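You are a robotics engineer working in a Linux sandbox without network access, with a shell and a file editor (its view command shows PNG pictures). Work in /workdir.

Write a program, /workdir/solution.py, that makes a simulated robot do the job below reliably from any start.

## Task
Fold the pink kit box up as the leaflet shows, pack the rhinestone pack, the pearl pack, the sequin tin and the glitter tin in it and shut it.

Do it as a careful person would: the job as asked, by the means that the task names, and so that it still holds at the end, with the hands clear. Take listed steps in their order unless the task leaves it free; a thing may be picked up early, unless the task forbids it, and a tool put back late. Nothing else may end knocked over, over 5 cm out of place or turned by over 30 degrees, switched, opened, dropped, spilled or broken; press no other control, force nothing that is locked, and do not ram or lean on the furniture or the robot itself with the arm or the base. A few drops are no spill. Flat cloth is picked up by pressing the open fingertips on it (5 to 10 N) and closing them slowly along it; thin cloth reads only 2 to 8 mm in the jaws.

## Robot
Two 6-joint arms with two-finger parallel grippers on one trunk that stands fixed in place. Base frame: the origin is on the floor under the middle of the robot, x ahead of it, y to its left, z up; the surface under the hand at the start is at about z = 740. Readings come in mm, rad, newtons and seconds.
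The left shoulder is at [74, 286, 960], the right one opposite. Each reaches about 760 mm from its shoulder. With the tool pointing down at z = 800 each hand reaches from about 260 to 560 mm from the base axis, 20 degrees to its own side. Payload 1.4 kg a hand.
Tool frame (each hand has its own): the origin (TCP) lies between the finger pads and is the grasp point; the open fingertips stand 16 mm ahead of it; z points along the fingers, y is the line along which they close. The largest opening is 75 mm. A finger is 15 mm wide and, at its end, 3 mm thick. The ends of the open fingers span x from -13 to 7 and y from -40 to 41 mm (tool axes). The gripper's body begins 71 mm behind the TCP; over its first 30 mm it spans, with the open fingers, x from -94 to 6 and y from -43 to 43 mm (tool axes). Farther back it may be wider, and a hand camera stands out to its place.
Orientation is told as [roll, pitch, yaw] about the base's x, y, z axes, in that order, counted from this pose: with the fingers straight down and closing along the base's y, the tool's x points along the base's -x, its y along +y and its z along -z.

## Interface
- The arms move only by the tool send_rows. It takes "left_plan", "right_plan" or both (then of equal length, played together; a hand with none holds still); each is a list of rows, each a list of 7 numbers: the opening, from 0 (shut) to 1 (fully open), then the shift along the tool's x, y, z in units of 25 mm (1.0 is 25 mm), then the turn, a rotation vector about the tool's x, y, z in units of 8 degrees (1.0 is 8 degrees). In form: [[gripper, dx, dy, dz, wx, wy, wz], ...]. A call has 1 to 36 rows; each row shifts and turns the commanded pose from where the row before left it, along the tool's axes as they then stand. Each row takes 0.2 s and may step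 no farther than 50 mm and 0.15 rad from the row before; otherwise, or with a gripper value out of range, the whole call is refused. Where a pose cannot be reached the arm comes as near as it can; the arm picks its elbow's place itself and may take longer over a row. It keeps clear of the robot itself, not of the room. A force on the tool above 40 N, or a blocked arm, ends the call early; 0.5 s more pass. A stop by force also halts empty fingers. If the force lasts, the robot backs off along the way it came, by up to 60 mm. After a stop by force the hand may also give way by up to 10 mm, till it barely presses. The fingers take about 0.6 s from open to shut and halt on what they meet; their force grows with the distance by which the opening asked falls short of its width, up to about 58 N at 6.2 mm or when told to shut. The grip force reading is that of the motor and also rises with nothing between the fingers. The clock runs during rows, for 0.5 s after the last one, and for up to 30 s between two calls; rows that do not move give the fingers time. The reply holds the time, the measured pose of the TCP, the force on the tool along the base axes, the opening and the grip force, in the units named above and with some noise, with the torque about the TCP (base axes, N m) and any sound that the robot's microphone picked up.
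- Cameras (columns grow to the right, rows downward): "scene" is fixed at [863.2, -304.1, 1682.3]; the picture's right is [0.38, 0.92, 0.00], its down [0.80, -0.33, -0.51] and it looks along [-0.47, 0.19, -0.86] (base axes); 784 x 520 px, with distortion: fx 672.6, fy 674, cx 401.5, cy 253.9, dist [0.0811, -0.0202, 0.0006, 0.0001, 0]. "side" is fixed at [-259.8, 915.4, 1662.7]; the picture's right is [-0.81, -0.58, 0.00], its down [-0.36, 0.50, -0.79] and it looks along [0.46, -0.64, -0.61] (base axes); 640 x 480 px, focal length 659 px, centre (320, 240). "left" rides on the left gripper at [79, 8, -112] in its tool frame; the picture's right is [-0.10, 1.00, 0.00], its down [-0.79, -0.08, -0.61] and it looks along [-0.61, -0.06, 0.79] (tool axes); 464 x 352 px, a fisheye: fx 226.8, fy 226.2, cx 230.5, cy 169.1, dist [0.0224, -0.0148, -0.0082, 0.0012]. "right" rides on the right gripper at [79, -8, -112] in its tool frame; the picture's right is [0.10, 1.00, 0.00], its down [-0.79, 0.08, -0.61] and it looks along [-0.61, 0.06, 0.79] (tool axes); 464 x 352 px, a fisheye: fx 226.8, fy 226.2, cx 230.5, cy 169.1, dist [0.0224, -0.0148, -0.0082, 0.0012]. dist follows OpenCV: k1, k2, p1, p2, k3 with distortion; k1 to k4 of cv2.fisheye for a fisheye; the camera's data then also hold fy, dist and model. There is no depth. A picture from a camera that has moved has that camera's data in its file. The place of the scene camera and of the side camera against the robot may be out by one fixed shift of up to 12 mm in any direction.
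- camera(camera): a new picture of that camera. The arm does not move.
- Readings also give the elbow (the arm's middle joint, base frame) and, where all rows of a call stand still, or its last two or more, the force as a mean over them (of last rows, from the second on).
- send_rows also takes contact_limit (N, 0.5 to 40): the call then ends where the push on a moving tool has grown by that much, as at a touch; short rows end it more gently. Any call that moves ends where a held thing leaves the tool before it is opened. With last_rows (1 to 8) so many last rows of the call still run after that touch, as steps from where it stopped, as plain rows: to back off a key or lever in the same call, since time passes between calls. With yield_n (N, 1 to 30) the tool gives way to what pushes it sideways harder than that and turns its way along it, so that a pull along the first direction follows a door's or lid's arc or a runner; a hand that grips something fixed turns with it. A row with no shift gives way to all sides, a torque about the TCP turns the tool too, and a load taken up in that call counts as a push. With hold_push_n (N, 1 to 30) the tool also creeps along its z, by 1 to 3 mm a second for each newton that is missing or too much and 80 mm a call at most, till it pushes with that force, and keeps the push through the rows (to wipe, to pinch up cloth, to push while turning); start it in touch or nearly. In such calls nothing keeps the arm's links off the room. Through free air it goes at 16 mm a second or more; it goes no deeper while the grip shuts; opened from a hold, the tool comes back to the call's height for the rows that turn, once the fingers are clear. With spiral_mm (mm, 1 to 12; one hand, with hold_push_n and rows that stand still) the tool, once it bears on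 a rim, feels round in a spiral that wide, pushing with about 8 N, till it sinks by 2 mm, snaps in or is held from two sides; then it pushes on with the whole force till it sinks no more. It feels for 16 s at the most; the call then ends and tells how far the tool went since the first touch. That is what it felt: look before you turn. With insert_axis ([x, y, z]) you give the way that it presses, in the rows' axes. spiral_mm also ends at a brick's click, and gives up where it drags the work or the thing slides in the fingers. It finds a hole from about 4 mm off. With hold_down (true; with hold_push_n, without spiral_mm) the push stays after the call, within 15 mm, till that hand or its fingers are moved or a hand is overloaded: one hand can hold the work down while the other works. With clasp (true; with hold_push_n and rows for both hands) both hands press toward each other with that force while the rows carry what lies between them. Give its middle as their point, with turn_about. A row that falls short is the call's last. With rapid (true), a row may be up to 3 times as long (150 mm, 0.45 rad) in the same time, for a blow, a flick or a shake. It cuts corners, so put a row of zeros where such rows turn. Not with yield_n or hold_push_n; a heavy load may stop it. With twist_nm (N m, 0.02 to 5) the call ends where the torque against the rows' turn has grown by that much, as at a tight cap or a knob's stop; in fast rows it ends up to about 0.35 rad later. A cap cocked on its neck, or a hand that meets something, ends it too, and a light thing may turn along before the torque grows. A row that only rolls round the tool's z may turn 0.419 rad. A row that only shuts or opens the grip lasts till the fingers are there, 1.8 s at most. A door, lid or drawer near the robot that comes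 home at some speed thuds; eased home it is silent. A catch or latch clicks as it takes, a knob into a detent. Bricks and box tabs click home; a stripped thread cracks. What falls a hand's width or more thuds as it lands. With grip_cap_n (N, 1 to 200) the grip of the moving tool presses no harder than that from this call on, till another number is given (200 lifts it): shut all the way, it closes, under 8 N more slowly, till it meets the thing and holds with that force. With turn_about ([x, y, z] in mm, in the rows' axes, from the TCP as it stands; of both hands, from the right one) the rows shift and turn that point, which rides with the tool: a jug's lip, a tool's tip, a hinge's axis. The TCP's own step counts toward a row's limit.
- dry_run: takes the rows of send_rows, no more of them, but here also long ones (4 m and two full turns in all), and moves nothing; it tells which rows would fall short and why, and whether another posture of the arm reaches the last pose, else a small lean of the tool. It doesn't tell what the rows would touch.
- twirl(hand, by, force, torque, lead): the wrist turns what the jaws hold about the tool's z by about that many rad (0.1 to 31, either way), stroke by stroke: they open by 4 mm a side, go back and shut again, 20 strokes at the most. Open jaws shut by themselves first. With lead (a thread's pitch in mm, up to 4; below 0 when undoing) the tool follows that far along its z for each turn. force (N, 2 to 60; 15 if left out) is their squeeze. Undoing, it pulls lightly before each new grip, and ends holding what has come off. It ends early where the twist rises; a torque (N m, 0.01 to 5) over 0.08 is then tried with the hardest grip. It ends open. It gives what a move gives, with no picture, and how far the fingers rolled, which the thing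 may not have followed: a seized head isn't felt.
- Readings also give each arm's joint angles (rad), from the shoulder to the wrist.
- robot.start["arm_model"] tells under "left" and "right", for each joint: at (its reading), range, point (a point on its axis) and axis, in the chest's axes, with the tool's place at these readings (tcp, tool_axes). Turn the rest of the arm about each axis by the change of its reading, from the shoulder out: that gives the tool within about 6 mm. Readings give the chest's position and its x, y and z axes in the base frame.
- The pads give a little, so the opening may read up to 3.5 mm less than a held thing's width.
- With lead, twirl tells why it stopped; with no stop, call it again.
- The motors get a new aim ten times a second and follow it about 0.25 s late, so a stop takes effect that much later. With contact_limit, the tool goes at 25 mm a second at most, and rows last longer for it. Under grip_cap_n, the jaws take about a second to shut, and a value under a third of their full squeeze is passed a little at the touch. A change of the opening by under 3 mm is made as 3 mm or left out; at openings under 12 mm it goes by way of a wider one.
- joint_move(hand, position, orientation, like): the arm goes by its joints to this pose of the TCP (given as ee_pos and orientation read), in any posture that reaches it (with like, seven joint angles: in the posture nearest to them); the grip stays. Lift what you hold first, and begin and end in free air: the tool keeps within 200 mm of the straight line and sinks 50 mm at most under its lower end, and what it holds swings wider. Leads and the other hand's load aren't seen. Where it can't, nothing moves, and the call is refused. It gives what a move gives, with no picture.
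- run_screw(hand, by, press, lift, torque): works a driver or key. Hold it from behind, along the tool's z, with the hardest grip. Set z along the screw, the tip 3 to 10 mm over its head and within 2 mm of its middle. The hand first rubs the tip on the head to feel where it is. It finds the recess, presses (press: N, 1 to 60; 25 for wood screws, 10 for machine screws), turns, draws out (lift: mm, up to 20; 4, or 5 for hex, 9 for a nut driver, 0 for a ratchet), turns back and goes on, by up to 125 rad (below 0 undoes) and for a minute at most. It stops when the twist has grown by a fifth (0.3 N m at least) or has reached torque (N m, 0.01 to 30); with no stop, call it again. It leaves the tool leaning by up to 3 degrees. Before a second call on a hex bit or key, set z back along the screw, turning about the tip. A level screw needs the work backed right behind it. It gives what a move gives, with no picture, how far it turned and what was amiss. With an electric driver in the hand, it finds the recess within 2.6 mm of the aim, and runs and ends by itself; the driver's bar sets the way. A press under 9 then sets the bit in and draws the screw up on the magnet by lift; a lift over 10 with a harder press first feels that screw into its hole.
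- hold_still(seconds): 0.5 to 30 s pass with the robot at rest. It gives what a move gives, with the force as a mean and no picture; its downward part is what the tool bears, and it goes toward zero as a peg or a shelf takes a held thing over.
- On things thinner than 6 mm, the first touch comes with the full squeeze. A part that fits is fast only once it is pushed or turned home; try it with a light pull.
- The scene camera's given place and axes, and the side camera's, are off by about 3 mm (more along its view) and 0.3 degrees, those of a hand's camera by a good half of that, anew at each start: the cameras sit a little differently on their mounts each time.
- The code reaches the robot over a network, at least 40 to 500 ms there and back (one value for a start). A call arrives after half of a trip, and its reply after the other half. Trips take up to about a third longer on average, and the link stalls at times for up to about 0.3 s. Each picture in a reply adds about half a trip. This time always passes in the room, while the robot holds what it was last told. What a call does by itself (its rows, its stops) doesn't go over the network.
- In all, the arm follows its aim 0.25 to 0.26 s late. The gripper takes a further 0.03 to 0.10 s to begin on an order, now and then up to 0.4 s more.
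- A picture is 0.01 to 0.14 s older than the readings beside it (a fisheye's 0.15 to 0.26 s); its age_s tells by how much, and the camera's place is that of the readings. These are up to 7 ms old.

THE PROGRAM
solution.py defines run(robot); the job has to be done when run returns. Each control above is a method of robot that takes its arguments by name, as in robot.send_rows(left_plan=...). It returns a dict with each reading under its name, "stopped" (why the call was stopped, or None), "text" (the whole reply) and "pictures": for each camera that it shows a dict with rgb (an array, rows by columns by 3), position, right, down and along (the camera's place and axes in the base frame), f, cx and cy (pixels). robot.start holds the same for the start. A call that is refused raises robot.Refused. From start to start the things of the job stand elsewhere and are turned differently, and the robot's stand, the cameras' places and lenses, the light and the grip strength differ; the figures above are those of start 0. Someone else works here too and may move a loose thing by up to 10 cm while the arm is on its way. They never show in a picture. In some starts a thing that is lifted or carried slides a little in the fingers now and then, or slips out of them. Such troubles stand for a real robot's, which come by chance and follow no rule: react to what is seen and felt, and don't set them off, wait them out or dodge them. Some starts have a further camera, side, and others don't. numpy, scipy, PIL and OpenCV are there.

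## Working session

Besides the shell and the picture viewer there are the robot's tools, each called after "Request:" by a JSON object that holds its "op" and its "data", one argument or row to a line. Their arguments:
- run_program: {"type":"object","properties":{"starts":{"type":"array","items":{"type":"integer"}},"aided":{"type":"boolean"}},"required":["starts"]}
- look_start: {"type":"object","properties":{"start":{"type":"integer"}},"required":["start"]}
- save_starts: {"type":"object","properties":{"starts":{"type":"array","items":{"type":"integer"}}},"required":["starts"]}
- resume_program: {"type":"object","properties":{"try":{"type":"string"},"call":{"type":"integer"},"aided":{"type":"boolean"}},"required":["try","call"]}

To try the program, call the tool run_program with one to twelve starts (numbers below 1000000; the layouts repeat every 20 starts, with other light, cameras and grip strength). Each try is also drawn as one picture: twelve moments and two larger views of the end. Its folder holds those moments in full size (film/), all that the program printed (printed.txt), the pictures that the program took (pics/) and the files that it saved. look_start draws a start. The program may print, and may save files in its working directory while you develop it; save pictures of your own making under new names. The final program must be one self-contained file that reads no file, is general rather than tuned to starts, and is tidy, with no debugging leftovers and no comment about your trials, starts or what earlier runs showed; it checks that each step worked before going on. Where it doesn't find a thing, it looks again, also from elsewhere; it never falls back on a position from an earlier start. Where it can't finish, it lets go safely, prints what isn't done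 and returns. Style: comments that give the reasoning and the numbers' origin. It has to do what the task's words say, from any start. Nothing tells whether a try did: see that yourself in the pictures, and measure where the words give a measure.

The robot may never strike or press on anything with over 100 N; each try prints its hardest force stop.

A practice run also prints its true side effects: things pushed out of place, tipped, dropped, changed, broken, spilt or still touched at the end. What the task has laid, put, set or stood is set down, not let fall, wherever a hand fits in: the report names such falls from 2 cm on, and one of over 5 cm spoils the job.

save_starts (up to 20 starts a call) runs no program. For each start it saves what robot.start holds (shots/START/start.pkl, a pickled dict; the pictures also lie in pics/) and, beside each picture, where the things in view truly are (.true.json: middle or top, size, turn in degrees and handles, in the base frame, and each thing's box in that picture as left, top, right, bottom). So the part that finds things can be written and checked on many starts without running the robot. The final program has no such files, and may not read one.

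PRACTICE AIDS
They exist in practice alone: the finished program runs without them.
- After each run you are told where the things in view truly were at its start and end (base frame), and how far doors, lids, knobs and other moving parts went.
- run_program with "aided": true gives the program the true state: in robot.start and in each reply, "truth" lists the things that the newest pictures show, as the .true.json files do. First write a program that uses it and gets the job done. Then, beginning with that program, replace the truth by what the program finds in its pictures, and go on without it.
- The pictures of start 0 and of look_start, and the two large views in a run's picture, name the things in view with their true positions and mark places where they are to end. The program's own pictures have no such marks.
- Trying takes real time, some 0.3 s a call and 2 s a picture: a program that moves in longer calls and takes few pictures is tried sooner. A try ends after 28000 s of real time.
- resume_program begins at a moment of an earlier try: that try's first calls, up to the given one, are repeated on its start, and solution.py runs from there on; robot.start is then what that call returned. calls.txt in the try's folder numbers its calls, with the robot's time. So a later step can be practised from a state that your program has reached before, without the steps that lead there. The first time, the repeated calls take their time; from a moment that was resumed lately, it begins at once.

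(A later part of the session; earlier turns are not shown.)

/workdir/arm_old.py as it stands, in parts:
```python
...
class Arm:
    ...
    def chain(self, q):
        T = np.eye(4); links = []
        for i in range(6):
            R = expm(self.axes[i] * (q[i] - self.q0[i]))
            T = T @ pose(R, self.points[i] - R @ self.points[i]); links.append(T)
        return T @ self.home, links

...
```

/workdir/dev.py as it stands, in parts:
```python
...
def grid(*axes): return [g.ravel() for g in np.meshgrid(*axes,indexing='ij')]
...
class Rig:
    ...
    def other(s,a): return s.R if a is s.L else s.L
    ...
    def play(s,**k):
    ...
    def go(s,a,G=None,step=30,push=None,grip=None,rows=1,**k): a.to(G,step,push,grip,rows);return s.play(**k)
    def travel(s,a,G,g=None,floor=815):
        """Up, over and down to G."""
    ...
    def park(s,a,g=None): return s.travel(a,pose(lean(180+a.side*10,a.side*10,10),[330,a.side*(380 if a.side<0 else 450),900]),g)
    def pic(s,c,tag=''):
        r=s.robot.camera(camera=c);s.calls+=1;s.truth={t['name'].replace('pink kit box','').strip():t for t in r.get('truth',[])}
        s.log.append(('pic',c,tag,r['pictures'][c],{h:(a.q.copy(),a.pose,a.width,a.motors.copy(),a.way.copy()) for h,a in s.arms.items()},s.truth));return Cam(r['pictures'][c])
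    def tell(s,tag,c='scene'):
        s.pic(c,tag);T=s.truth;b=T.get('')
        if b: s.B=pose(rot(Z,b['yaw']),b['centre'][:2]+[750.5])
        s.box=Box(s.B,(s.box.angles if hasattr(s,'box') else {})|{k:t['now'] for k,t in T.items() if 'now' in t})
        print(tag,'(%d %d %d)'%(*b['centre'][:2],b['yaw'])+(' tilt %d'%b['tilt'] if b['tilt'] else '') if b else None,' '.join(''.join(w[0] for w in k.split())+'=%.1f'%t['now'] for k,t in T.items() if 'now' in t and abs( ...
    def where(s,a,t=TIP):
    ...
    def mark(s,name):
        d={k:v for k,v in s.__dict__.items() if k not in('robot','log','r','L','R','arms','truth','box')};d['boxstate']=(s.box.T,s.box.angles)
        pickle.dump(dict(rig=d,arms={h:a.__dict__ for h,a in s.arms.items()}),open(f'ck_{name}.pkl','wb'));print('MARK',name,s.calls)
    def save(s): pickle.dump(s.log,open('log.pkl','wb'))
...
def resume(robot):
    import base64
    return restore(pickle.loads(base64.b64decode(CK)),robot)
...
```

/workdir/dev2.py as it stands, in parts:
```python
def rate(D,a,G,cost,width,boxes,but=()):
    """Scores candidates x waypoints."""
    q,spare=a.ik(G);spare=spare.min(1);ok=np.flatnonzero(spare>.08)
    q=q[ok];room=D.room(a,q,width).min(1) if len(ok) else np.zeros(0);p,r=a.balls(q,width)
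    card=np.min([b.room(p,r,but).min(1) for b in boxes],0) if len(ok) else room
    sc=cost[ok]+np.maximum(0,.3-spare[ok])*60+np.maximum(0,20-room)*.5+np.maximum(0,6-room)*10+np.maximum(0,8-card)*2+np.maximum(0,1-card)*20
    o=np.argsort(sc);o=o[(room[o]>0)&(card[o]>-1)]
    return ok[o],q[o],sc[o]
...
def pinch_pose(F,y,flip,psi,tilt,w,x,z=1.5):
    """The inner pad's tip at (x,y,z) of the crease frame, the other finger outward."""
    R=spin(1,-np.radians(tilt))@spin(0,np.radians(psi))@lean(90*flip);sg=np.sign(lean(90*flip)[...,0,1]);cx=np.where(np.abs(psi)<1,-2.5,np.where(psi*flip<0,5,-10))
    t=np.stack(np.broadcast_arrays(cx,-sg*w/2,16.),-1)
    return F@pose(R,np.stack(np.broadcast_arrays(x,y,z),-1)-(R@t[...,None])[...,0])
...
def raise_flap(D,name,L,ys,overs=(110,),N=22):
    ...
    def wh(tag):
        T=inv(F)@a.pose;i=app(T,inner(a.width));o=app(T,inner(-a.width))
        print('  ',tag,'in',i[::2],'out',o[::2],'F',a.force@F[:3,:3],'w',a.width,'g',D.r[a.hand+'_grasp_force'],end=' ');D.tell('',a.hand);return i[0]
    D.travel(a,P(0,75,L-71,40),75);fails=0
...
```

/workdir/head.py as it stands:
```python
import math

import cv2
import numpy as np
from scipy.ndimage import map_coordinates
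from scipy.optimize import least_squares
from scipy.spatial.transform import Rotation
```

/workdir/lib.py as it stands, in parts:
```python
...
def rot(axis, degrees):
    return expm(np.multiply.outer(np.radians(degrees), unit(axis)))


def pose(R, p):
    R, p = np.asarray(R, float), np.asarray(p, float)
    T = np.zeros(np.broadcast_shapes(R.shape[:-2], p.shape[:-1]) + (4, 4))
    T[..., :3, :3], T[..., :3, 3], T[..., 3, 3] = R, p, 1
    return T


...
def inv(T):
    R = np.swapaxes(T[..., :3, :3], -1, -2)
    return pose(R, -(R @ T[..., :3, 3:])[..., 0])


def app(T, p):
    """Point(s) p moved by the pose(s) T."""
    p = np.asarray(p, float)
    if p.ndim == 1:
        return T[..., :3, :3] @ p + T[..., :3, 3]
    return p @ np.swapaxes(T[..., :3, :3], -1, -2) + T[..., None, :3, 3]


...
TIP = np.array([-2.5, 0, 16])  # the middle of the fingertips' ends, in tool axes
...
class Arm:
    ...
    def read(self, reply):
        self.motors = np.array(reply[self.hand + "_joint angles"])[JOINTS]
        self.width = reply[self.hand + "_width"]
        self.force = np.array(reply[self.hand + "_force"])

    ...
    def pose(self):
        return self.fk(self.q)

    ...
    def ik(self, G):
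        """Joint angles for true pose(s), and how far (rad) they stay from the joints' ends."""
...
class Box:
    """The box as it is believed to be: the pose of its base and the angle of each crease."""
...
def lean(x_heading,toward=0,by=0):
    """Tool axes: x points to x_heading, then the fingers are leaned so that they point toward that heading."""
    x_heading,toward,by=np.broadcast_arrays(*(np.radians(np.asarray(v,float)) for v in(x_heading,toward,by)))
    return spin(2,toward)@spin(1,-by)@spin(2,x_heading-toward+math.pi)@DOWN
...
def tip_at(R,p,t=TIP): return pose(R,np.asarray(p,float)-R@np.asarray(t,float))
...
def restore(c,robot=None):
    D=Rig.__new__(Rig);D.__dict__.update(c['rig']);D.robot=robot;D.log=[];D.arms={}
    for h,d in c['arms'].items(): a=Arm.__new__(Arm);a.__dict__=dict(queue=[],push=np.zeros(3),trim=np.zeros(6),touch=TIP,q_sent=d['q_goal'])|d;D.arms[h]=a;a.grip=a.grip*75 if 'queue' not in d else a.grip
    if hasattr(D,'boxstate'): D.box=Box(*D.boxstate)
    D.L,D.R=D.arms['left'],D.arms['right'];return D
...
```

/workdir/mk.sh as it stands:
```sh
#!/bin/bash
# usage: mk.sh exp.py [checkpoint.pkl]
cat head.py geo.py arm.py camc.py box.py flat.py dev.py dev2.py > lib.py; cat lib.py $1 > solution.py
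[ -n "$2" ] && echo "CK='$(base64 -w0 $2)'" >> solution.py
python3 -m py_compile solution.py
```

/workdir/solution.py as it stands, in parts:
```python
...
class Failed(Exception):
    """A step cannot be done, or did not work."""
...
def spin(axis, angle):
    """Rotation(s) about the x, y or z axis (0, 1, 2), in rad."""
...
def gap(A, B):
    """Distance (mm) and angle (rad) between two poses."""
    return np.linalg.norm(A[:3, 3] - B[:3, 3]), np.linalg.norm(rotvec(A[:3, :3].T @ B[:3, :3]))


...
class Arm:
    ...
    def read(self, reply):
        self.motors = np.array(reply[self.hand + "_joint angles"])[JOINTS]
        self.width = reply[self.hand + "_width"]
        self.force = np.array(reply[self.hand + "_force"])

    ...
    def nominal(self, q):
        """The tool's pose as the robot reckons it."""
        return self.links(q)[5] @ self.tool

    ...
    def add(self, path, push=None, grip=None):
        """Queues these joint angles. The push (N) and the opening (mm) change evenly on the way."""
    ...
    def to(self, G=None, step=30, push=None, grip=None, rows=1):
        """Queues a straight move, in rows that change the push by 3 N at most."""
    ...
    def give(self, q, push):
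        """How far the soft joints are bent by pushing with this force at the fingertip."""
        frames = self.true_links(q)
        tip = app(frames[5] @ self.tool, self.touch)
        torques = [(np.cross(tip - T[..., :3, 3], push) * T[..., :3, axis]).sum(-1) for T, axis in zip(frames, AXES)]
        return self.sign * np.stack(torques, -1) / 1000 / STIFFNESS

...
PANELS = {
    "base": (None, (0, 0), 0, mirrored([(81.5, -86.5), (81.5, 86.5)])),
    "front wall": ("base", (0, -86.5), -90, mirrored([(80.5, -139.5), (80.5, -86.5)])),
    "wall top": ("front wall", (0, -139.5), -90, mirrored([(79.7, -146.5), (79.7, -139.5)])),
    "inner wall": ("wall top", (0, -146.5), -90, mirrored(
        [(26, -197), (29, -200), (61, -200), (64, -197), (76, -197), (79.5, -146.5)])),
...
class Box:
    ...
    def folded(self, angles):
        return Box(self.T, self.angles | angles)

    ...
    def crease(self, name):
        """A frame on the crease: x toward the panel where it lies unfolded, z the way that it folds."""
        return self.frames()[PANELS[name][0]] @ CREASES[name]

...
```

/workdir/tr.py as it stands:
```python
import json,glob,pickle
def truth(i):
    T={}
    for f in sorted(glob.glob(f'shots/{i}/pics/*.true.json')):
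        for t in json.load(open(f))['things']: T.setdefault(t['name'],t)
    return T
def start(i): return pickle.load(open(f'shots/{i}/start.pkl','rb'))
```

```bash
cd /workdir; python3 -c "
from tr import *
import json
T=truth(10)
for k in ['pink kit box','pink kit box inside','pink kit box left side','pink kit box left front ear','pink kit box wall top','pink kit box inner wall','pink kit box back wall','sequin tin']: print(json.dumps(T[k])[:700])
import glob
names=set()
for i in range(20): names|=set(truth(i))
print(names)
"; ls runs/021_start10; ls v pics | head -30
```

```text
{"name": "pink kit box", "centre": [385.0, 65.0, 750.0], "size": [163.0, 173.0, 3.0], "yaw": -1.0, "tilt": 0, "foot_top_z": [749.0, 752.0], "box": [198, 77, 318, 177]}
{"name": "pink kit box inside", "top": [385.0, 67.0, 752.0], "size": [136.0, 136.0], "yaw": -1.0}
{"name": "pink kit box left side", "centre": [277.0, 67.0, 750.0], "moves": "turns", "axis": [0.01, 1.0, 0.0], "pivot": [303.0, 67.0, 750.0], "now": -0.0, "shut_open": [90.0, 0.0], "box": [193, 43, 318, 97]}
{"name": "pink kit box left front ear", "centre": [275.0, -46.0, 750.0], "handles": [[285.0, -68.0, 750.0]], "moves": "turns", "axis": [-1.0, 0.01, 0.0], "pivot": [275.0, -16.0, 750.0], "now": -0.0, "shut_open": [90.0, 0.0], "box": [155, 60, 203, 100]}
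{"name": "pink kit box wall top", "centre": [383.0, -78.0, 750.0], "moves": "turns", "axis": [-1.0, 0.01, 0.0], "pivot": [383.0, -74.0, 750.0], "now": -0.0, "shut_open": [90.0, 0.0], "box": [161, 100, 190, 181]}
{"name": "pink kit box inner wall", "centre": [382.0, -107.0, 750.0], "handles": [[382.0, -125.0, 750.0]], "moves": "turns", "axis": [-1.0, 0.01, 0.0], "pivot": [383.0, -81.0, 750.0], "now": -0.0, "shut_open": [90.0, 0.0], "box": [131, 101, 188, 181]}
{"name": "pink kit box back wall", "centre": [386.0, 179.0, 750.0], "moves": "turns", "axis": [1.0, -0.01, 0.0], "pivot": [386.0, 152.0, 750.0], "now": -0.0, "shut_open": [90.0, 0.0], "box": [305, 75, 351, 164]}
{"name": "sequin tin", "centre": [279.0, -210.0, 758.0], "size": [45.0, 45.0, 18.0], "yaw": -78.0, "tilt": 0, "foot_top_z": [749.0, 767.0], "box": [71, 93, 102, 125]}
{'pink kit box lid', 'pink kit box inside', 'pink kit box inner wall', 'pink kit box left front ear', 'pink kit box front wall', 'glitter tin', 'pink kit box right front ear', 'pink kit box', 'pearl pack', 'pink kit box right side', 'rhinestone pack', 'pink kit box left back ear', 'pink kit box left side', 'pink kit box left lid wing', 'pink kit box back wall', 'teal project board', 'pink kit box right back ear', 'sequin tin', 'pink kit box wall top'}
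calls.txt
ck_a.pkl
film
film.png
log.pkl
pics
printed.txt
solution.py
pics:

v:
a.png
all_scene.png
ortho.png
```

```bash
cd /workdir; cat > b1.py <<'E'
exec(open('lib.py').read())
from tr import *
for i in range(20):
    T=truth(i);b=T['pink kit box'];B=pose(rot(Z,b['yaw']),b['centre']);s=start(i);bd=T['teal project board']
    f=lambda n:(tuple(int(x) for x in app(inv(B),T[n]['centre'])[:2]) if n in T else None)
    print(i,b['centre'][:2],b['yaw'],'board',f('teal project board'),bd['yaw'],[f(n) for n in('rhinestone pack','pearl pack','sequin tin','glitter tin')],'side' in s['pictures'])
E
python3 b1.py; for r in 019 021; do tail -1 runs/${r}*/calls.txt | cut -c1-200; ls -l --time-style=full-iso runs/${r}*/ | awk '{print $7,$9}' | tr '\n' ' '; done
```

```text
0 [410.0, 119.0] 3.0 board (-38, -59) -89.0 [(-106, -399), (29, -433), (-91, -259), (-103, -509)] True
1 [434.0, 218.0] -1.0 board (0, 1) -91.0 [(-116, -403), (-14, -391), (122, -283), (-24, -232)] True
2 [435.0, 95.0] 1.0 board (0, 1) -89.0 [(-6, -274), (154, -345), (131, -205), (77, -428)] True
3 [329.0, 206.0] 1.0 board (0, 1) -89.0 [(-41, -333), (144, -312), (34, -250), (65, -445)] True
4 [312.0, 225.0] 45.0 board (0, 1) -45.0 [(148, -244), (150, -355), (-96, -446), (77, -445)] True
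5 [430.0, 196.0] 0.0 board (0, 2) -90.0 [(-13, -442), (135, -279), (71, -431), (-139, -306)] True
6 [440.0, 167.0] 0.0 board (0, 1) -90.0 [(156, -311), (35, -260), (142, -204), (-140, -203)] True
7 [339.0, 39.0] 0.0 board (0, 2) -90.0 [(-61, -317), (16, -329), (117, -214), (-12, -429)] True
8 [379.0, 113.0] -8.0 board (8, -51) -89.0 [(22, -262), (222, -422), (125, -490), (-78, -368)] True
9 [380.0, 204.0] 0.0 board (0, 1) -90.0 [(-125, -293), (67, -415), (-124, -376), (-6, -374)] True
10 [385.0, 65.0] -1.0 board (0, 1) -91.0 [(-15, -244), (-116, -185), (-101, -276), (-118, -366)] True
11 [324.0, 164.0] 0.0 board (0, 1) -90.0 [(-115, -287), (-80, -391), (141, -224), (-128, -198)] True
12 [326.0, 94.0] 0.0 board (0, 2) -90.0 [(-8, -437), (-114, -357), (132, -195), (77, -295)] True
13 [482.0, 85.0] -1.0 board (0, 1) -91.0 [(20, -455), (126, -414), (-122, -191), (145, -288)] True
14 [322.0, 184.0] 0.0 board (0, 2) -90.0 [(-56, -435), (30, -341), (-60, -330), (158, -335)] True
15 [384.0, 194.0] 0.0 board (0, 1) -90.0 [(80, -455), (-42, -413), (132, -211), (-100, -289)] True
16 [446.0, 139.0] -3.0 board (-18, -40) -90.0 [(-99, -282), (114, -258), (29, -241), (-116, -186)] True
17 [430.0, 88.0] 0.0 board (0, 2) -90.0 [(-13, -297), (-38, -455), (84, -291), (-135, -383)] True
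18 [393.0, 225.0] -7.0 board (-2, -80) -89.0 [(-87, -374), (168, -430), (-36, -522), (123, -231)] True
19 [422.0, 193.0] 0.0 board (0, 1) -90.0 [(-44, -443), (59, -411), (-22, -268), (-132, -343)] True
179 215.5 s camera
  00:00:00.000000000 calls.txt 07:45:49.729796013 ck_a.pkl 07:45:58.152849606 film 00:00:00.000000000 film.png 07:45:49.776849983 log.pkl 07:45:49.704032159 pics 07:45:49.729796013 printed.txt 07:44:10.594015778 solution.py 228 286.3 s camera
  00:00:00.000000000 calls.txt 07:53:05.180830429 ck_a.pkl 07:53:14.540830009 film 00:00:00.000000000 film.png 07:53:05.208830428 log.pkl 07:53:05.162330681 pics 07:53:05.180830429 printed.txt 07:52:07.009542471 solution.py 
```

```bash
cd /workdir; head -32 runs/019_start10/printed.txt | cut -c1-130; python3 - <<'E'
exec(open('lib.py').read())
c=pickle.load(open('runs/009_start10/ck_cal.pkl','rb'));D=restore(c)
for a in (D.L,D.R):
    print(a.hand,a.limits.round(2).tolist(),a.steps.round().tolist(),a.foot, a.tool[:3,3].round())
    for by in (0,15,30,45):
        rs=np.arange(100,800,5.);P=np.c_[a.foot[0]+rs,np.full(len(rs),a.foot[1]),np.full(len(rs),752)]
        q,sp=a.ik(tip_at(np.broadcast_to(lean(180,0,by),(len(rs),3,3)),P) if 0 else pose(lean(180,0,by),P-lean(180,0,by)@TIP));print(by,rs[sp>.08][[0,-1]],rs[sp>.3][[0,-1]])
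E
```

```text
start ([385.0, 65.0, 750.0], -1.0, 0) 
   choose right side left (np.int64(0), np.int64(1), np.int64(0), np.int64(40)) 1.2
   pressed in [-20.   -4.4] out [54.8 -7.9] F [ 3.5 -1.8 23.9] w 74.8 g 0.0  ([385.0, 65.0, 750.0], -1.0, 0) 
   pinched in [-17.   -4.4] out [51.3 -7.1] F [ 6.2 -1.8 20.2] w 68.4 g 10.3  ([385.0, 65.0, 750.0], -1.0, 0) 
   6 in [-17.2  -3.3] out [50.7  3.6] F [ 4.8 -2.6 19.4] w 68.2 g 8.3  ([385.0, 65.0, 750.0], -1.0, 0) rs=11.4
   14 in [-16.4  -3.2] out [46.6 11.6] F [ 3.1 -1.3 19.6] w 64.7 g 10.2  ([384.0, 65.0, 750.0], -1.0, 0) rs=20.1
   22 in [-18.5  -3.5] out [40.9 19.2] F [ 4.3 -0.9 18. ] w 63.6 g 5.3  ([384.0, 65.0, 750.0], -1.0, 0) rs=30.1
   30 in [-18.9  -3.8] out [33.3 25.1] F [ 3.2 -0.1 17.6] w 59.6 g 0.1  ([383.0, 65.0, 750.0], -1.0, 0) rs=8.9
   open in [-19.3   7.8] out [55.6 10.7] F [-7.9  4.2  1.4] w 75.0 g 0.1  ([382.0, 65.0, 750.0], -1.0, 0) rs=8.9
   pressed in [-22.1  -3.5] out [52.9 -2. ] F [-3.1  2.6 22.3] w 75.0 g 0.1  ([382.0, 65.0, 750.0], -1.0, 0) rs=8.8
   pinched in [-16.6  -3.4] out [50.9 -1.2] F [ 2.5 -0.7 18. ] w 67.5 g 8.3  ([381.0, 65.0, 750.0], -1.0, 0) rs=12.3
   10 in [-16.  -3.] out [47.5  8. ] F [ 4.9 -2.1 19.6] w 64.5 g 5.3  ([381.0, 65.0, 750.0], -1.0, 0) rs=22.6
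   18 in [-15.4  -2.8] out [43.4 15.6] F [ 4.4 -1.4 19.4] w 61.6 g 6.7  ([381.0, 65.0, 750.0], -1.0, 0) rs=31.9
   26 in [-15.7  -3.8] out [37.  20.7] F [ 3.8 -1.5 18.7] w 58.1 g 5.1  ([380.0, 65.0, 750.0], -2.0, 0) rs=39.6
   34 in [-15.7  -4.5] out [30.4 25.4] F [ 4.3 -0.3 18.1] w 55.0 g 0.0  ([378.0, 65.0, 750.0], -2.0, 0) rs=45.9
   40 in [-13.8  -4.4] out [25.5 27.1] F [ 6.  -0.9 15.7] w 50.4 g 3.9  ([375.0, 65.0, 750.0], -2.0, 0) rs=47.1
   open in [-14.2   8. ] out [60.8 10.5] F [-5.9  3.5  1.3] w 75.0 g 0.1  ([375.0, 65.0, 750.0], -2.0, 0) rs=20.0
   pressed in [-22.3  -3.8] out [52.5 -1.7] F [ 3.5 -1.4 24.3] w 74.8 g 0.1  ([375.0, 65.0, 750.0], -2.0, 0) rs=20.0
   pinched in [-18.6  -3.2] out [48.4 -0.7] F [ 2.4 -0.6 19.6] w 67.1 g 4.4  ([374.0, 65.0, 750.0], -2.0, 0) rs=21.0
   10 in [-17.7  -3.4] out [44.9  7.6] F [ 3.6 -2.1 19.3] w 63.6 g 3.6  ([373.0, 65.0, 750.0], -2.0, 0) rs=31.6
   18 in [-17.4  -2.9] out [40.4 15.5] F [ 4.8 -3.4 18.3] w 60.7 g 0.8  ([373.0, 65.0, 750.0], -2.0, 0) rs=41.3
   26 in [-18.6  -3.9] out [33.5 20.5] F [ 3.6 -1.  18.9] w 57.6 g 0.0  ([372.0, 65.0, 750.0], -2.0, 0) rs=49.9
   34 in [-18.6  -4.2] out [27.1 25.7] F [ 3.3 -1.1 17.5] w 54.6 g 0.0  ([372.0, 65.0, 750.0], -2.0, 0) rs=58.2
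   40 in [-16.2  -3.6] out [21.7 27.5] F [ 5.6 -1.2 14.4] w 49.1 g 6.1  ([367.0, 65.0, 750.0], -2.0, 0) rs=59.6
   open in [-16.3   7.7] out [58.7 10.6] F [-7.7  5.   1.4] w 75.0 g 0.0  ([367.0, 65.0, 750.0], -2.0, 0) rs=27.8
   pressed in [-24.7  -2.9] out [50.1 -0.5] F [-0.6  1.  24.4] w 74.8 g 0.0  ([367.0, 65.0, 750.0], -2.0, 0) rs=27.8
   pinched in [-20.3  -2.9] out [46.6 -0.4] F [ 1.9 -0.2 19.7] w 66.9 g 7.0  ([366.0, 65.0, 750.0], -2.0, 0) rs=28.9
   10 in [-20.4  -2.5] out [42.7  8.1] F [ 2.4 -1.  19.6] w 64.0 g 4.4  ([366.0, 65.0, 750.0], -2.0, 0) rs=39.9
   18 in [-18.7  -1.9] out [37.9 16.3] F [ 3.1 -0.8 19.2] w 59.4 g 0.0  ([366.0, 65.0, 750.0], -2.0, 0) rs=50.8
   26 in [-20.2  -3.6] out [29.8 19.7] F [ 3.4 -0.9 20.3] w 55.2 g 0.1  ([364.0, 65.0, 750.0], -2.0, 0) rs=58.8
   34 in [-20.8  -4. ] out [23.  24.2] F [ 4.3  0.3 19.2] w 52.1 g 0.3  ([364.0, 65.0, 750.0], -2.0, 0) rs=67.6
TEXT ['stops so far: 1', 'stopped in row 2 (left hand): the arm was blocked (hand on something outside); the commanded pose is now
left [[-2.58, 3.02], [-1.54, 2.06], [0.03, 3.05], [-1.54, 1.54], [0.03, 3.11], [-2.06, 2.06]] [[60.0, 300.0, 0.0], [20.0, -0.0, 960.0], [264.0, 0.0, 0.0], [252.0, 0.0, 0.0], [0.0, -0.0, -74.0], [0.0, 0.0, 0.0]] [ 60.2 300.1   0. ] [ -44.    0. -166.]
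0 [100. 490.] [140. 480.]
15 [145. 555.] [205. 550.]
30 [220. 625.] [275. 615.]
45 [285. 685.] [340. 675.]
right [[-2.58, 3.02], [-1.54, 2.06], [0.03, 3.05], [-1.54, 1.54], [0.03, 3.11], [-2.06, 2.06]] [[60.0, -300.0, 0.0], [20.0, 0.0, 960.0], [264.0, 0.0, 0.0], [252.0, 0.0, 0.0], [-0.0, 0.0, -74.0], [0.0, 0.0, 0.0]] [  60.2 -299.9    0. ] [ -44.    0. -166.]
0 [105. 525.] [165. 515.]
15 [170. 590.] [235. 580.]
30 [245. 660.] [305. 650.]
45 [315. 720.] [370. 710.]
```

```bash
cd /workdir
cat > dev3.py <<'E'
class Flap:
    """Panels that are folded up together about one crease; those in `bent` share the angle."""
    def __init__(s,chain,bent,ys): s.chain,s.bent,s.ys,s.name=chain,bent,ys,next(iter(chain))
    def angle(s,box): return sum(box.angles[n] for n in s.bent)
    def at(s,box,t): return box.folded({n:t/len(s.bent) for n in s.bent})
    def face(s,box,t):
        ang=s.at(box,t).angles;p=np.zeros(2);h=0;pts=[]
        for n,l in s.chain.items():
            h+=math.radians(ang[n]);e=np.array([math.cos(h),math.sin(h)]);up=np.array([-e[1],e[0]])
            pts.append(p-1.5*up+np.outer(np.linspace(0,l,math.ceil(l)+1),e));p=p+l*e
        return np.vstack(pts+[p+1.5*up])
FLAPS={'right side':Flap({'right side':53},['right side'],[0,-20,20,-40,40]),'left side':Flap({'left side':53},['left side'],[0,-20,20,-40,40]),
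 'inner wall':Flap({'wall top':7,'inner wall':50.5},['wall top','inner wall'],[0,-15,15]),
 'front wall':Flap({'front wall':53,'wall top':7,'inner wall':50.5},['front wall'],[0,-15,15]),
 'right lid wing':Flap({'right lid wing':45.5},['right lid wing'],[10,-5,25]),'left lid wing':Flap({'left lid wing':45.5},['left lid wing'],[-10,5,-25]),
 'lid flap':Flap({'lid flap':46.3},['lid flap'],[0,-15,15])}
def in_jaws(face,tilt,d):
    """Points as (across the jaws, up the pads) from the inner fingertip, which stands d inside the crease."""
    t=math.radians(tilt);return (face-[-d,1.5+3*max(0,math.sin(t))])@spin(2,t)[:2,:2]
def opening(face,tilt,d):
    p=in_jaws(face,tilt,d);p=p[p[:,1]>-.5];return p[:,0].max() if len(p) else -99
def plan_fold(D,f):
    F=D.box.crease(f.name);best=None;L=f.face(D.box,0)[:,0].max()
    y,flip,psi,top=grid(f.ys,[1,-1],[0,-12,12],[36,30,24])
    G=np.stack([pinch_pose(F,y,flip,psi,t+0*top,w,x,z) for t,w,x,z in((-2,75,L-71,1.5),(top,62,-12,3),(top,75,-12,3),(top*.85,60,-50,3),(0,75,-15,60))],1)
    for a in(D.L,D.R):
        q=a.ik(G)[0][:,:4];qc=q+a.give(q,-22*Z);sp=np.minimum(qc-a.limits[:,0],a.limits[:,1]-qc).min((1,2))
        i,q,sc=rate(D,a,G,abs(psi)*.5+abs(y-f.ys[0])*.02+(36-top)*.5+np.maximum(0,.06-sp)*300,75,[D.box],but=[*f.chain,PANELS[f.name][0]])
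        if len(i) and(best is None or sc[0]<best[0]): best=sc[0],a,y[i[0]],flip[i[0]],psi[i[0]],top[i[0]]
    if best is None: raise Failed('no pinch '+f.name)
    print('   choose',f.name,best[1].hand,np.array(best[2:]),round(best[0],1));return best[1:]
def fold_once(D,f,plan,peak,hold,N=22,bias=3,slide=8):
    a,y,flip,psi,top=plan;box=D.box;F=box.crease(f.name);th0=th=f.angle(box)
    P=lambda t,w,d,up=0:pinch_pose(F,y,flip,psi,t,w,-d,1.5+3*max(0,math.sin(math.radians(t)))+up)
    inner=lambda w:app(inv(P(0,w,0)),app(F,[0,y,0]));push=lambda t:-N*Z+F[:3,0]*bias*max(t,0)/35
    def wh(tag):
        T=inv(F)@a.pose;print('  ',tag,'in',app(T,inner(a.width))[::2],'F',(a.force@F[:3,:3])[::2],'w',a.width,'g',D.r[a.hand+'_grasp_force'],end=' ');D.tell('',a.hand)
    face=f.face(box,th);k=face[:,0].argmax();d=min(58,71-face[k,0]);t=-2.3 if face[k,1]<9 else 1
    above=P(t,75,d,max(25,face[:,1].max()+10))
    if gap(a.goal,above)[0]>70: D.travel(a,above,75)
    a.touch=TIP if t<0 else inner(75)
    a.to(above,15,grip=75).to(P(t,75,d,7),12).to(P(t,75,d),3,-3*Z).to(push=-N*Z)
    w=min(72,opening(face,t,d) if t>0 else d+face[k,0]);s0=max(0,in_jaws(face[k],t,d)[1]);d0=d;t0=t
    if th<45:
        w-=3;d-=2;a.to(P(t,w+1,d),3,grip=w,rows=2).to(rows=1);D.play()
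        if D.r[a.hand+'_grasp_force']<5 and th<12: print('   again',D.r[a.hand+'_grasp_force']);w-=3.05;d-=3;D.go(a,P(t,w+1,d),3,grip=w)
        for u in np.arange(1,8)/7:
            t=t0+u*(top-t0);want=max(5,min(d,d0-2-u*(slide-2)*(1-th0/45)))
            while in_jaws(f.face(box,th)[k],t,want)[1]<s0 and th<100: th+=.5
            need=in_jaws(f.face(box,th)[k],t,want)[0]-1
            if need<w-1.5: w=min(need,w-3.05)
            d=want-(need-w);a.touch=inner(w);a.add([a.ik(P(t,w+1,d))[0]],push(t),w)
    if th-t>42:
        th1,t1=th,t
        for th in np.linspace(th1,peak,13)[1:]:
            face=f.face(box,th);tt=t1+(min(32,top)-t1)*min(1,(th-th1)/max(105-th1,25))
            while th-tt>90 and (opening(face,tt,d)<0 or in_jaws(face,tt,d)[face[:,1]>0][:,1].max()<12): tt-=.5
            if in_jaws(face,tt,d)[:,0].min()<2: break
            t=tt;w=opening(face,t,d);a.to(P(t,w,d),20,push(t),grip=w)
    D.play();D.robot.hold_still(seconds=hold) if hold else 0;D.calls+=bool(hold);wh(f'{th0:.0f}->{th:.0f} tilt {t:.0f} d {d:.0f} w {w:.0f}')
    rest=max(0,min(.6*th,th-14));face=f.face(box,rest)
    a.to(P(min(t,30),75,d),10,grip=75,rows=2).to(P(2,75,min(d,66-face[:,0].max()),8),12,0*Z).to(P(0,75,min(d,66-face[:,0].max()),max(25,face[:,1].max()+12)),15);D.play();D.tell('   rest',a.hand)
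def fold(D,name,want,peak,tries=7,**k):
    f=FLAPS[name];plan=plan_fold(D,f);D.park(D.other(plan[0]))
    for _ in range(tries):
        th=f.angle(D.box)
        if th>=want: return
        fold_once(D,f,plan,peak,0 if th<10 else 6 if th<45 else 14,**k)
E
sed -i 's/dev.py dev2.py >/dev.py dev2.py dev3.py >/' mk.sh
cat > e11.py <<'E'
def run(robot):
    D=resume(robot)
    try:
        D.tell('start')
        fold(D,'right side',80,138,5);fold(D,'left side',80,138,5);D.park(D.L);D.tell('end')
        D.mark('a')
    finally: D.save()
E
./mk.sh e11.py runs/009_start10/ck_cal.pkl
cat > mock.py <<'E'
"""Kinematic dry run of solution.py: catches crashes and reach failures before a real run."""
import sys,runpy,numpy as np,os,io,contextlib
from tr import *
n=int(sys.argv[1]) if len(sys.argv)>1 else 10
ns=runpy.run_path('solution.py');G=ns['run'].__globals__
def find(k):
    f=sys._getframe(2)
    while f:
        if k in f.f_locals and not f.f_code.co_filename.endswith('mock.py'): return f.f_locals
        f=f.f_back
def tell(D,tag,c='scene'):
    if not hasattr(D,'box'): D.box=G['Box'](D.B)
    l=find('rest')
    if l and 'f' in l: D.box=l['f'].at(D.box,l['rest'])
    l=find('expect')
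    if l: D.box=D.box.folded(l['expect'])
    print(tag)
G['Rig'].tell=tell
class Robot:
    class Refused(Exception): pass
    def __init__(s): s.start=start(n);s.T=truth(n);s.start['truth']=list(s.T.values());s.last=dict(s.start);s.rows=0
    def reply(s,**k):
        r=dict(s.last);r.update(stopped=None,text='clock',truth=list(s.T.values()));r.update(k);return r
    def send_rows(s,**k):
        D=sys._getframe(1).f_locals['s']
        for h in('left','right'):
            a=D.arms[h]
            if h+'_plan' in k:
                s.last[h+'_joint angles']=list(np.insert(a.q_sent-a.backlash*a.way,2,0));s.last[h+'_width']=75*k[h+'_plan'][-1][0];s.last[h+'_grasp_force']=10
                assert 1<=len(k[h+'_plan'])<=36 and all(0<=r[0]<=1 for r in k[h+'_plan'])
                if G['gap'](a.command,a.nominal(a.q_command))[0]>1: print('NOTE clipped',G['gap'](a.command,a.nominal(a.q_command)))
            else: s.last[h+'_joint angles']=list(np.insert(a.motors,2,0))
        return s.reply()
    def camera(s,camera): return s.reply()
    def hold_still(s,seconds): return s.reply()
    def joint_move(s,**k): return s.reply()
os.makedirs('/tmp/mock',exist_ok=True);r=Robot();os.chdir('/tmp/mock');out=io.StringIO()
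try:
    with contextlib.redirect_stdout(out): ns['run'](r)
    print('mock ok');print('\n'.join(l[:int(os.environ.get('W',60))] for l in out.getvalue().split('\n') if 'choose' in l or 'NOTE' in l or '->' in l))
except Exception as e:
    import traceback;print('\n'.join(out.getvalue().split('\n')[-5:]));print(''.join(traceback.format_exc().split('\n',3)[3:])[-900:])
E
python3 mock.py
```

```text
mock ok
   choose right side left [ 0  1  0 36] 0.1
   0->47 tilt 36 d 11 w 59 in [-10.1   2.3] F [-0.6  0.3] w 
   28->77 tilt 36 d 15 w 50 in [-13.7   2.3] F [-0.6  0.3] w
   46->138 tilt 32 d 33 w 22 in [-32.3   1.8] F [-0.6  0.3] 
   choose left side left [ 0 -1  0 30] 3.0
   0->40 tilt 30 d 10 w 59 in [-9.  2.] F [0.6 0.3] w 58.850
   24->64 tilt 30 d 16 w 56 in [-15.2   2. ] F [0.6 0.3] w 5
   39->138 tilt 30 d 21 w 16 in [-20.7   1.7] F [0.6 0.3] w 
```

Request:
{"op": "resume_program", "data": {
  "try": "runs/009_start10",
  "call": 63,
  "aided": true
}}

```text
start 10: the program crashed; ended at 213 s after 47 calls; force stops 0; side effects: kit board is still touched; kit box is still touched; picture: runs/022_start10/film.png
truly, at the start (base frame, mm): pink kit box middle [385.0, 65.0, 750.0], turned -1.0 degrees; rhinestone pack middle [365.0, -179.0, 758.0], turned 112.0 degrees; pink kit box inside top [385.0, 67.0, 752.0], turned -1.0 degrees; pearl pack middle [265.0, -118.0, 758.0], turned -83.0 degrees; sequin tin middle [279.0, -210.0, 758.0], turned -78.0 degrees; glitter tin middle [260.0, -299.0, 758.0], turned 15.0 degrees; pink kit box left side middle [277.0, 67.0, 750.0], turned to -0.0 degrees (shut 90.0, open 0.0); pink kit box left front ear middle [275.0, -46.0, 750.0], turned to -0.0 degrees (shut 90.0, open 0.0); pink kit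 box front wall middle [383.0, -48.0, 750.0], turned to -0.0 degrees (shut 90.0, open 0.0); teal project board middle [385.0, 67.0, 744.0], turned -91.0 degrees; pink kit box wall top middle [383.0, -78.0, 750.0], turned to -0.0 degrees (shut 90.0, open 0.0); pink kit box left back ear middle [278.0, 179.0, 750.0], turned to 0.0 degrees (shut 90.0, open 0.0); pink kit box inner wall middle [382.0, -107.0, 750.0], turned to -0.0 degrees (shut 90.0, open 0.0); pink kit box back wall middle [386.0, 179.0, 750.0], turned to -0.0 degrees (shut 90.0, open 0.0); pink kit box right side middle [493.0, 64.0, 750.0], turned to -0.0 degrees (shut 90.0, open 0.0); pink kit box right front ear middle [491.0, -49.0, 750.0], turned to -0.0 degrees (shut 90.0, open 0.0)
truly, at the end (base frame, mm): pink kit box middle [368.0, 64.0, 750.0], turned -2.0 degrees; rhinestone pack middle [365.0, -179.0, 758.0], turned 112.0 degrees; pink kit box inside top [368.0, 66.0, 752.0], turned -2.0 degrees; pearl pack middle [255.0, -117.0, 758.0], turned -89.0 degrees; sequin tin middle [279.0, -210.0, 758.0], turned -78.0 degrees; glitter tin middle [260.0, -299.0, 758.0], turned 15.0 degrees; pink kit box left side middle [260.0, 68.0, 751.0], turned to 0.5 degrees (shut 90.0, open 0.0); pink kit box left front ear middle [256.0, -45.0, 751.0], turned to 0.1 degrees (shut 90.0, open 0.0); pink kit box front wall middle [364.0, -49.0, 751.0], turned to 0.3 degrees (shut 90.0, open 0.0); teal project board middle [385.0, 67.0, 744.0], turned -91.0 degrees; pink kit box wall top middle [363.0, -79.0, 751.0], turned to 0.1 degrees (shut 90.0, open 0.0); pink kit box left back ear middle [264.0, 180.0, 751.0], turned to 0.1 degrees (shut 90.0, open 0.0); pink kit box inner wall middle [362.0, -109.0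, 751.0], turned to 0.1 degrees (shut 90.0, open 0.0); pink kit box lid flap middle [380.0, 388.0, 750.0], turned to 0.0 degrees (shut 90.0, open 0.0); pink kit box back wall middle [372.0, 177.0, 751.0], turned to 0.0 degrees (shut 90.0, open 0.0); pink kit box right side middle [474.0, 60.0, 762.0], turned to 25.9 degrees (shut 90.0, open 0.0)
truly, parts that move: pink kit box left side turns from 90 (shut) to 0 (open) degrees: -0 at the start, -0 to 0.5 on the way, 0.5 at the end; pink kit box left front ear turns from 90 (shut) to 0 (open) degrees: -0 at the start, -0 to 0.1 on the way, 0.1 at the end; pink kit box front wall turns from 90 (shut) to 0 (open) degrees: -0 at the start, -0 to 0.4 on the way, 0.3 at the end; pink kit box wall top turns from 90 (shut) to 0 (open) degrees: -0 at the start, -0 to 0.1 on the way, 0.1 at the end; pink kit box left back ear turns from 90 (shut) to 0 (open) degrees: 0 at the start, 0 to 0.1 on the way, 0.1 at the end; pink kit box inner wall turns from 90 (shut) to 0 (open) degrees: -0 at the start, -0 to 0.1 on the way, 0.1 at the end; pink kit box back wall turns from 90 (shut) to 0 (open) degrees: -0 at the start, -0 to 0.1 on the way, 0 at the end; pink kit box right side turns from 90 (shut) to 0 (open) degrees: -0 at the start, -0 to 50.8 on the way, 25.9 at the end
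start (385 65 -1) 
   choose right side left [ 0  1  0 36] 0.1
   0->47 tilt 36 d 11 w 59 in [-15.2  -3.8] F [-1.1 18.8] w 57.6 g 0.1  (382 65 -1) 
   rest (382 65 -1) 
   0->47 tilt 36 d 11 w 59 in [-14.8  -3.8] F [-0.7 18.5] w 57.6 g 0.1  (379 65 -2) 
   rest (379 65 -2) 
   0->47 tilt 36 d 11 w 59 in [-14.3  -4.2] F [-1.5 20.3] w 57.0 g 0.0  (377 65 -2) rs=1.1
   rest (377 65 -2) rs=1.1
   1->48 tilt 36 d 12 w 59 in [-13.1  -2.8] F [-0.3 19.9] w 58.3 g 0.1  (375 65 -2) rs=16.6
   rest (375 65 -2) rs=16.6
   17->62 tilt 36 d 13 w 56 in [-14.9  -3.3] F [ 0.6 18.9] w 55.9 g 0.1  (370 64 -2) rs=50.8
   rest (370 64 -2) rs=26.0
   choose left side right [40  1  0 36] 0.8
   0->47 tilt 36 d 11 w 59 in [-13.4  -5. ] F [ 1.7 19.6] w 57.2 g 0.1  (369 64 -2) rs=25.9
   rest (369 64 -2) 
   0->48 tilt 36 d 11 w 59 in [-12.4  -6.1] F [ 3.1 19. ] w 57.2 g 0.1  (369 64 -2) rs=25.9
   rest (369 64 -2) 
   0->48 tilt 36 d 11 w 59 in [-13.   -5.9] F [ 1.9 20.4] w 60.3 g 0.0  (368 64 -2) rs=25.9
   rest (368 64 -2) 
STOP None [('right', "row 12 (row 12: the arm would meet the robot's body; short by 5.0 mm and 0.0 rad)")]
Traceback (most recent call last):
  File "solution.py", line 775, in run
    fold(D,'right side',80,138,5);fold(D,'left side',80,138,5);D.park(D.L);D.tell('end')
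                                  ~~~~^^^^^^^^^^^^^^^^^^^^^^^^
  File "solution.py", line 770, in fold
    fold_once(D,f,plan,peak,0 if th<10 else 6 if th<45 else 14,**k)
    ~~~~~~~~~^^^^^^^^^^^^^^^^^^^^^^^^^^^^^^^^^^^^^^^^^^^^^^^^^^^^^^
  File "solution.py", line 747, in fold_once
    w-=3;d-=2;a.to(P(t,w+1,d),3,grip=w,rows=2).to(rows=1);D.play()
                                                          ~~~~~~^^
  File "solution.py", line 528, in play
    if bad: raise Failed('short')
            ^^^^^^^^^^^^^^^^^^^^^
<run_path>.Failed: short
```

```bash
cd /workdir
python3 - <<'E'
s=open('/workdir/dev3.py').read()
i=s.index('def fold_once');s=s[:i]+'''def fold_once(D,f,plan,peak,hold,N=22,bias=2,follow=.5,first=16,watch=True):
    a,y,flip,psi,top=plan;box=D.box;F=box.crease(f.name);th0=th=f.angle(box);B0=box.T
    P=lambda t,w,d,up=0:pinch_pose(F,y,flip,psi,t,w,-d,1.5+3*max(0,math.sin(math.radians(t)))+up)
    inner=lambda w:app(inv(P(0,w,0)),app(F,[0,y,0]));push=-N*Z-F[:3,0]*bias;g=lambda:D.r[a.hand+'_grasp_force'];out=[]
    def wh(t):
        if watch: D.peek(a.hand)
        out.append(f'{t:.0f}:{f.angle(D.box):.0f}/{g():.0f}')
    face=f.face(box,th);k=face[:,0].argmax();d=min(58,71-face[k,0]);t=-2.3 if face[k,1]<9 else 1
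    above=P(t,75,d,max(25,face[:,1].max()+10))
    if gap(a.goal,above)[0]>70: D.travel(a,above,75)
    a.touch=TIP if t<0 else inner(75)
    a.to(above,15,grip=75).to(P(t,75,d,7),12).to(P(t,75,d),3,-3*Z).to(push=-N*Z)
    w=min(72,opening(face,t,d) if t>0 else d+face[k,0])
    if th<42:
        w-=3.5;d-=2*follow;a.to(P(t,w+1,d),3,push,grip=w,rows=2).to(rows=1);D.play();wh(t);closed=0
        end=first if th<4 else top
        for t in np.linspace(t,end,math.ceil((end-t)/8.3-.1)+1)[1:]:
            if g()<9: w-=3.05;d-=(3 if th<4 else 2)*follow
            a.touch=inner(w);D.go(a,P(t,w+1,d),30,push,grip=w,rows=2);wh(t)
        for _ in range(hold//3):
            if g()<4 and closed<1 and d>8: closed+=1;w-=3.05;d-=3*follow;D.go(a,P(t,w+1,d),30,push,grip=w);out.append('c')
            D.wait(3-2*watch);wh(t)
        th=th+t*1.15
    else:
        th1,t1=th,t
        for th in np.linspace(th1,peak,13)[1:]:
            face=f.face(box,th);tt=t1+(min(32,top)-t1)*min(1,(th-th1)/max(105-th1,25))
            while th-tt>90 and (opening(face,tt,d)<0 or in_jaws(face,tt,d)[face[:,1]>0][:,1].max()<12): tt-=.5
            if in_jaws(face,tt,d)[:,0].min()<2: break
            t=tt;w=opening(face,t,d);a.to(P(t,w,d),20,-N*Z,grip=w)
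        D.play();D.wait(hold);out.append(f'aim {th:.0f} d {d:.0f} w {w:.0f}');wh(t)
    rest=max(0,min(.6*th,th-14));face=f.face(box,rest)
    a.to(P(min(t,30),75,d),10,grip=75,rows=2).to(P(2,75,min(d,66-face[:,0].max()),8),12,0*Z).to(P(0,75,min(d,66-face[:,0].max()),max(25,face[:,1].max()+12)),15);D.play();D.peek(a.hand)
    print('  ',' '.join(out),f'-> {f.angle(D.box):.1f} drift {((D.box.T-B0)[:3,3]@F[:3,0]):.0f}')
def fold(D,name,want,peak,tries=7,**k):
    f=FLAPS[name];plan=plan_fold(D,f);D.park(D.other(plan[0]))
    for _ in range(tries):
        th=f.angle(D.box)
        if th>=want: return
        fold_once(D,f,plan,peak,6 if th<42 else 14,**k)
'''
s=s.replace("for a in(D.L,D.R):\n        q=a.ik(G)[0][:,:4]","for a in(D.L,):\n        q=a.ik(G)[0][:,:4]")
open('/workdir/dev3.py','w').write(s)
s=open('/workdir/dev.py').read()
s=s.replace("""    def tell(s,tag,c='scene'):
        s.pic(c,tag);T=s.truth;b=T.get('')
        if b: s.B=pose(rot(Z,b['yaw']),b['centre'][:2]+[750.5])
        s.box=Box(s.B,(s.box.angles if hasattr(s,'box') else {})|{k:t['now'] for k,t in T.items() if 'now' in t})
""","""    def wait(s,t):
        s.r=s.robot.hold_still(seconds=t);s.calls+=1
        for a in s.arms.values(): a.read(s.r)
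    def peek(s,c,tag=''):
        s.pic(c,tag);T=s.truth;b=T.get('')
        if b: s.B=pose(rot(Z,b['yaw']),b['centre'][:2]+[750.5])
        s.box=Box(s.B,(s.box.angles if hasattr(s,'box') else {})|{k:t['now'] for k,t in T.items() if 'now' in t})
    def tell(s,tag,c='scene'):
        s.peek(c,tag);T=s.truth;b=T.get('')
""")
open('/workdir/dev.py','w').write(s)
s=open('/workdir/mock.py').read()
s=s.replace("G['Rig'].tell=tell","G['Rig'].tell=tell;G['Rig'].peek=lambda D,c,tag='':tell(D,'')")
open('/workdir/mock.py','w').write(s)
E
cat > e11.py <<'E'
def run(robot):
    D=resume(robot)
    try:
        D.tell('start')
        fold(D,'left side',80,138,3,bias=2,follow=.5);fold(D,'right side',80,138,3,bias=4,follow=0);fold(D,'inner wall',80,138,3,bias=2,follow=.5)
        for n in('right lid wing','lid flap'): fold(D,n,80,138,2,bias=0,follow=1)
        D.mark('a')
    finally: D.save()
E
./mk.sh e11.py runs/009_start10/ck_cal.pkl; W=90 python3 mock.py | grep choose; python3 - <<'E'
import pickle
for e in pickle.load(open('/workdir/runs/022_start10/log.pkl','rb')):
    if e[0]=='pic' and e[1]=='left': print([k for k in e[5]]);break
E
```

```text
   choose left side left [ 0 -1  0 30] 3.0
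   choose right side left [ 0  1  0 36] 0.1
   choose wall top left [ 0 -1 12 36] 10.3
   choose right lid wing left [10  1  0 36] 0.0
   choose lid flap left [ 0  1  0 36] 0.0
['', 'rhinestone pack', 'inside', 'pearl pack', 'sequin tin', 'glitter tin', 'right side', 'teal project board', 'right front ear', 'right back ear', 'front wall', 'back wall', 'wall top', 'inner wall', 'left side', 'left front ear']
```

```bash
cd /workdir; cat > e11.py <<'E'
def run(robot):
    D=resume(robot)
    try:
        D.tell('start')
        fold(D,'left side',80,138,5,bias=2,follow=.5);fold(D,'right side',80,138,5,bias=4,follow=0);D.park(D.L);D.tell('sides');D.mark('a')
        fold(D,'inner wall',80,138,3,bias=2,follow=.5,first=24)
    except Failed as e: print(e)
    finally: D.save()
E
./mk.sh e11.py runs/009_start10/ck_cal.pkl; W=90 python3 mock.py | head -1
```

```text
mock ok
```

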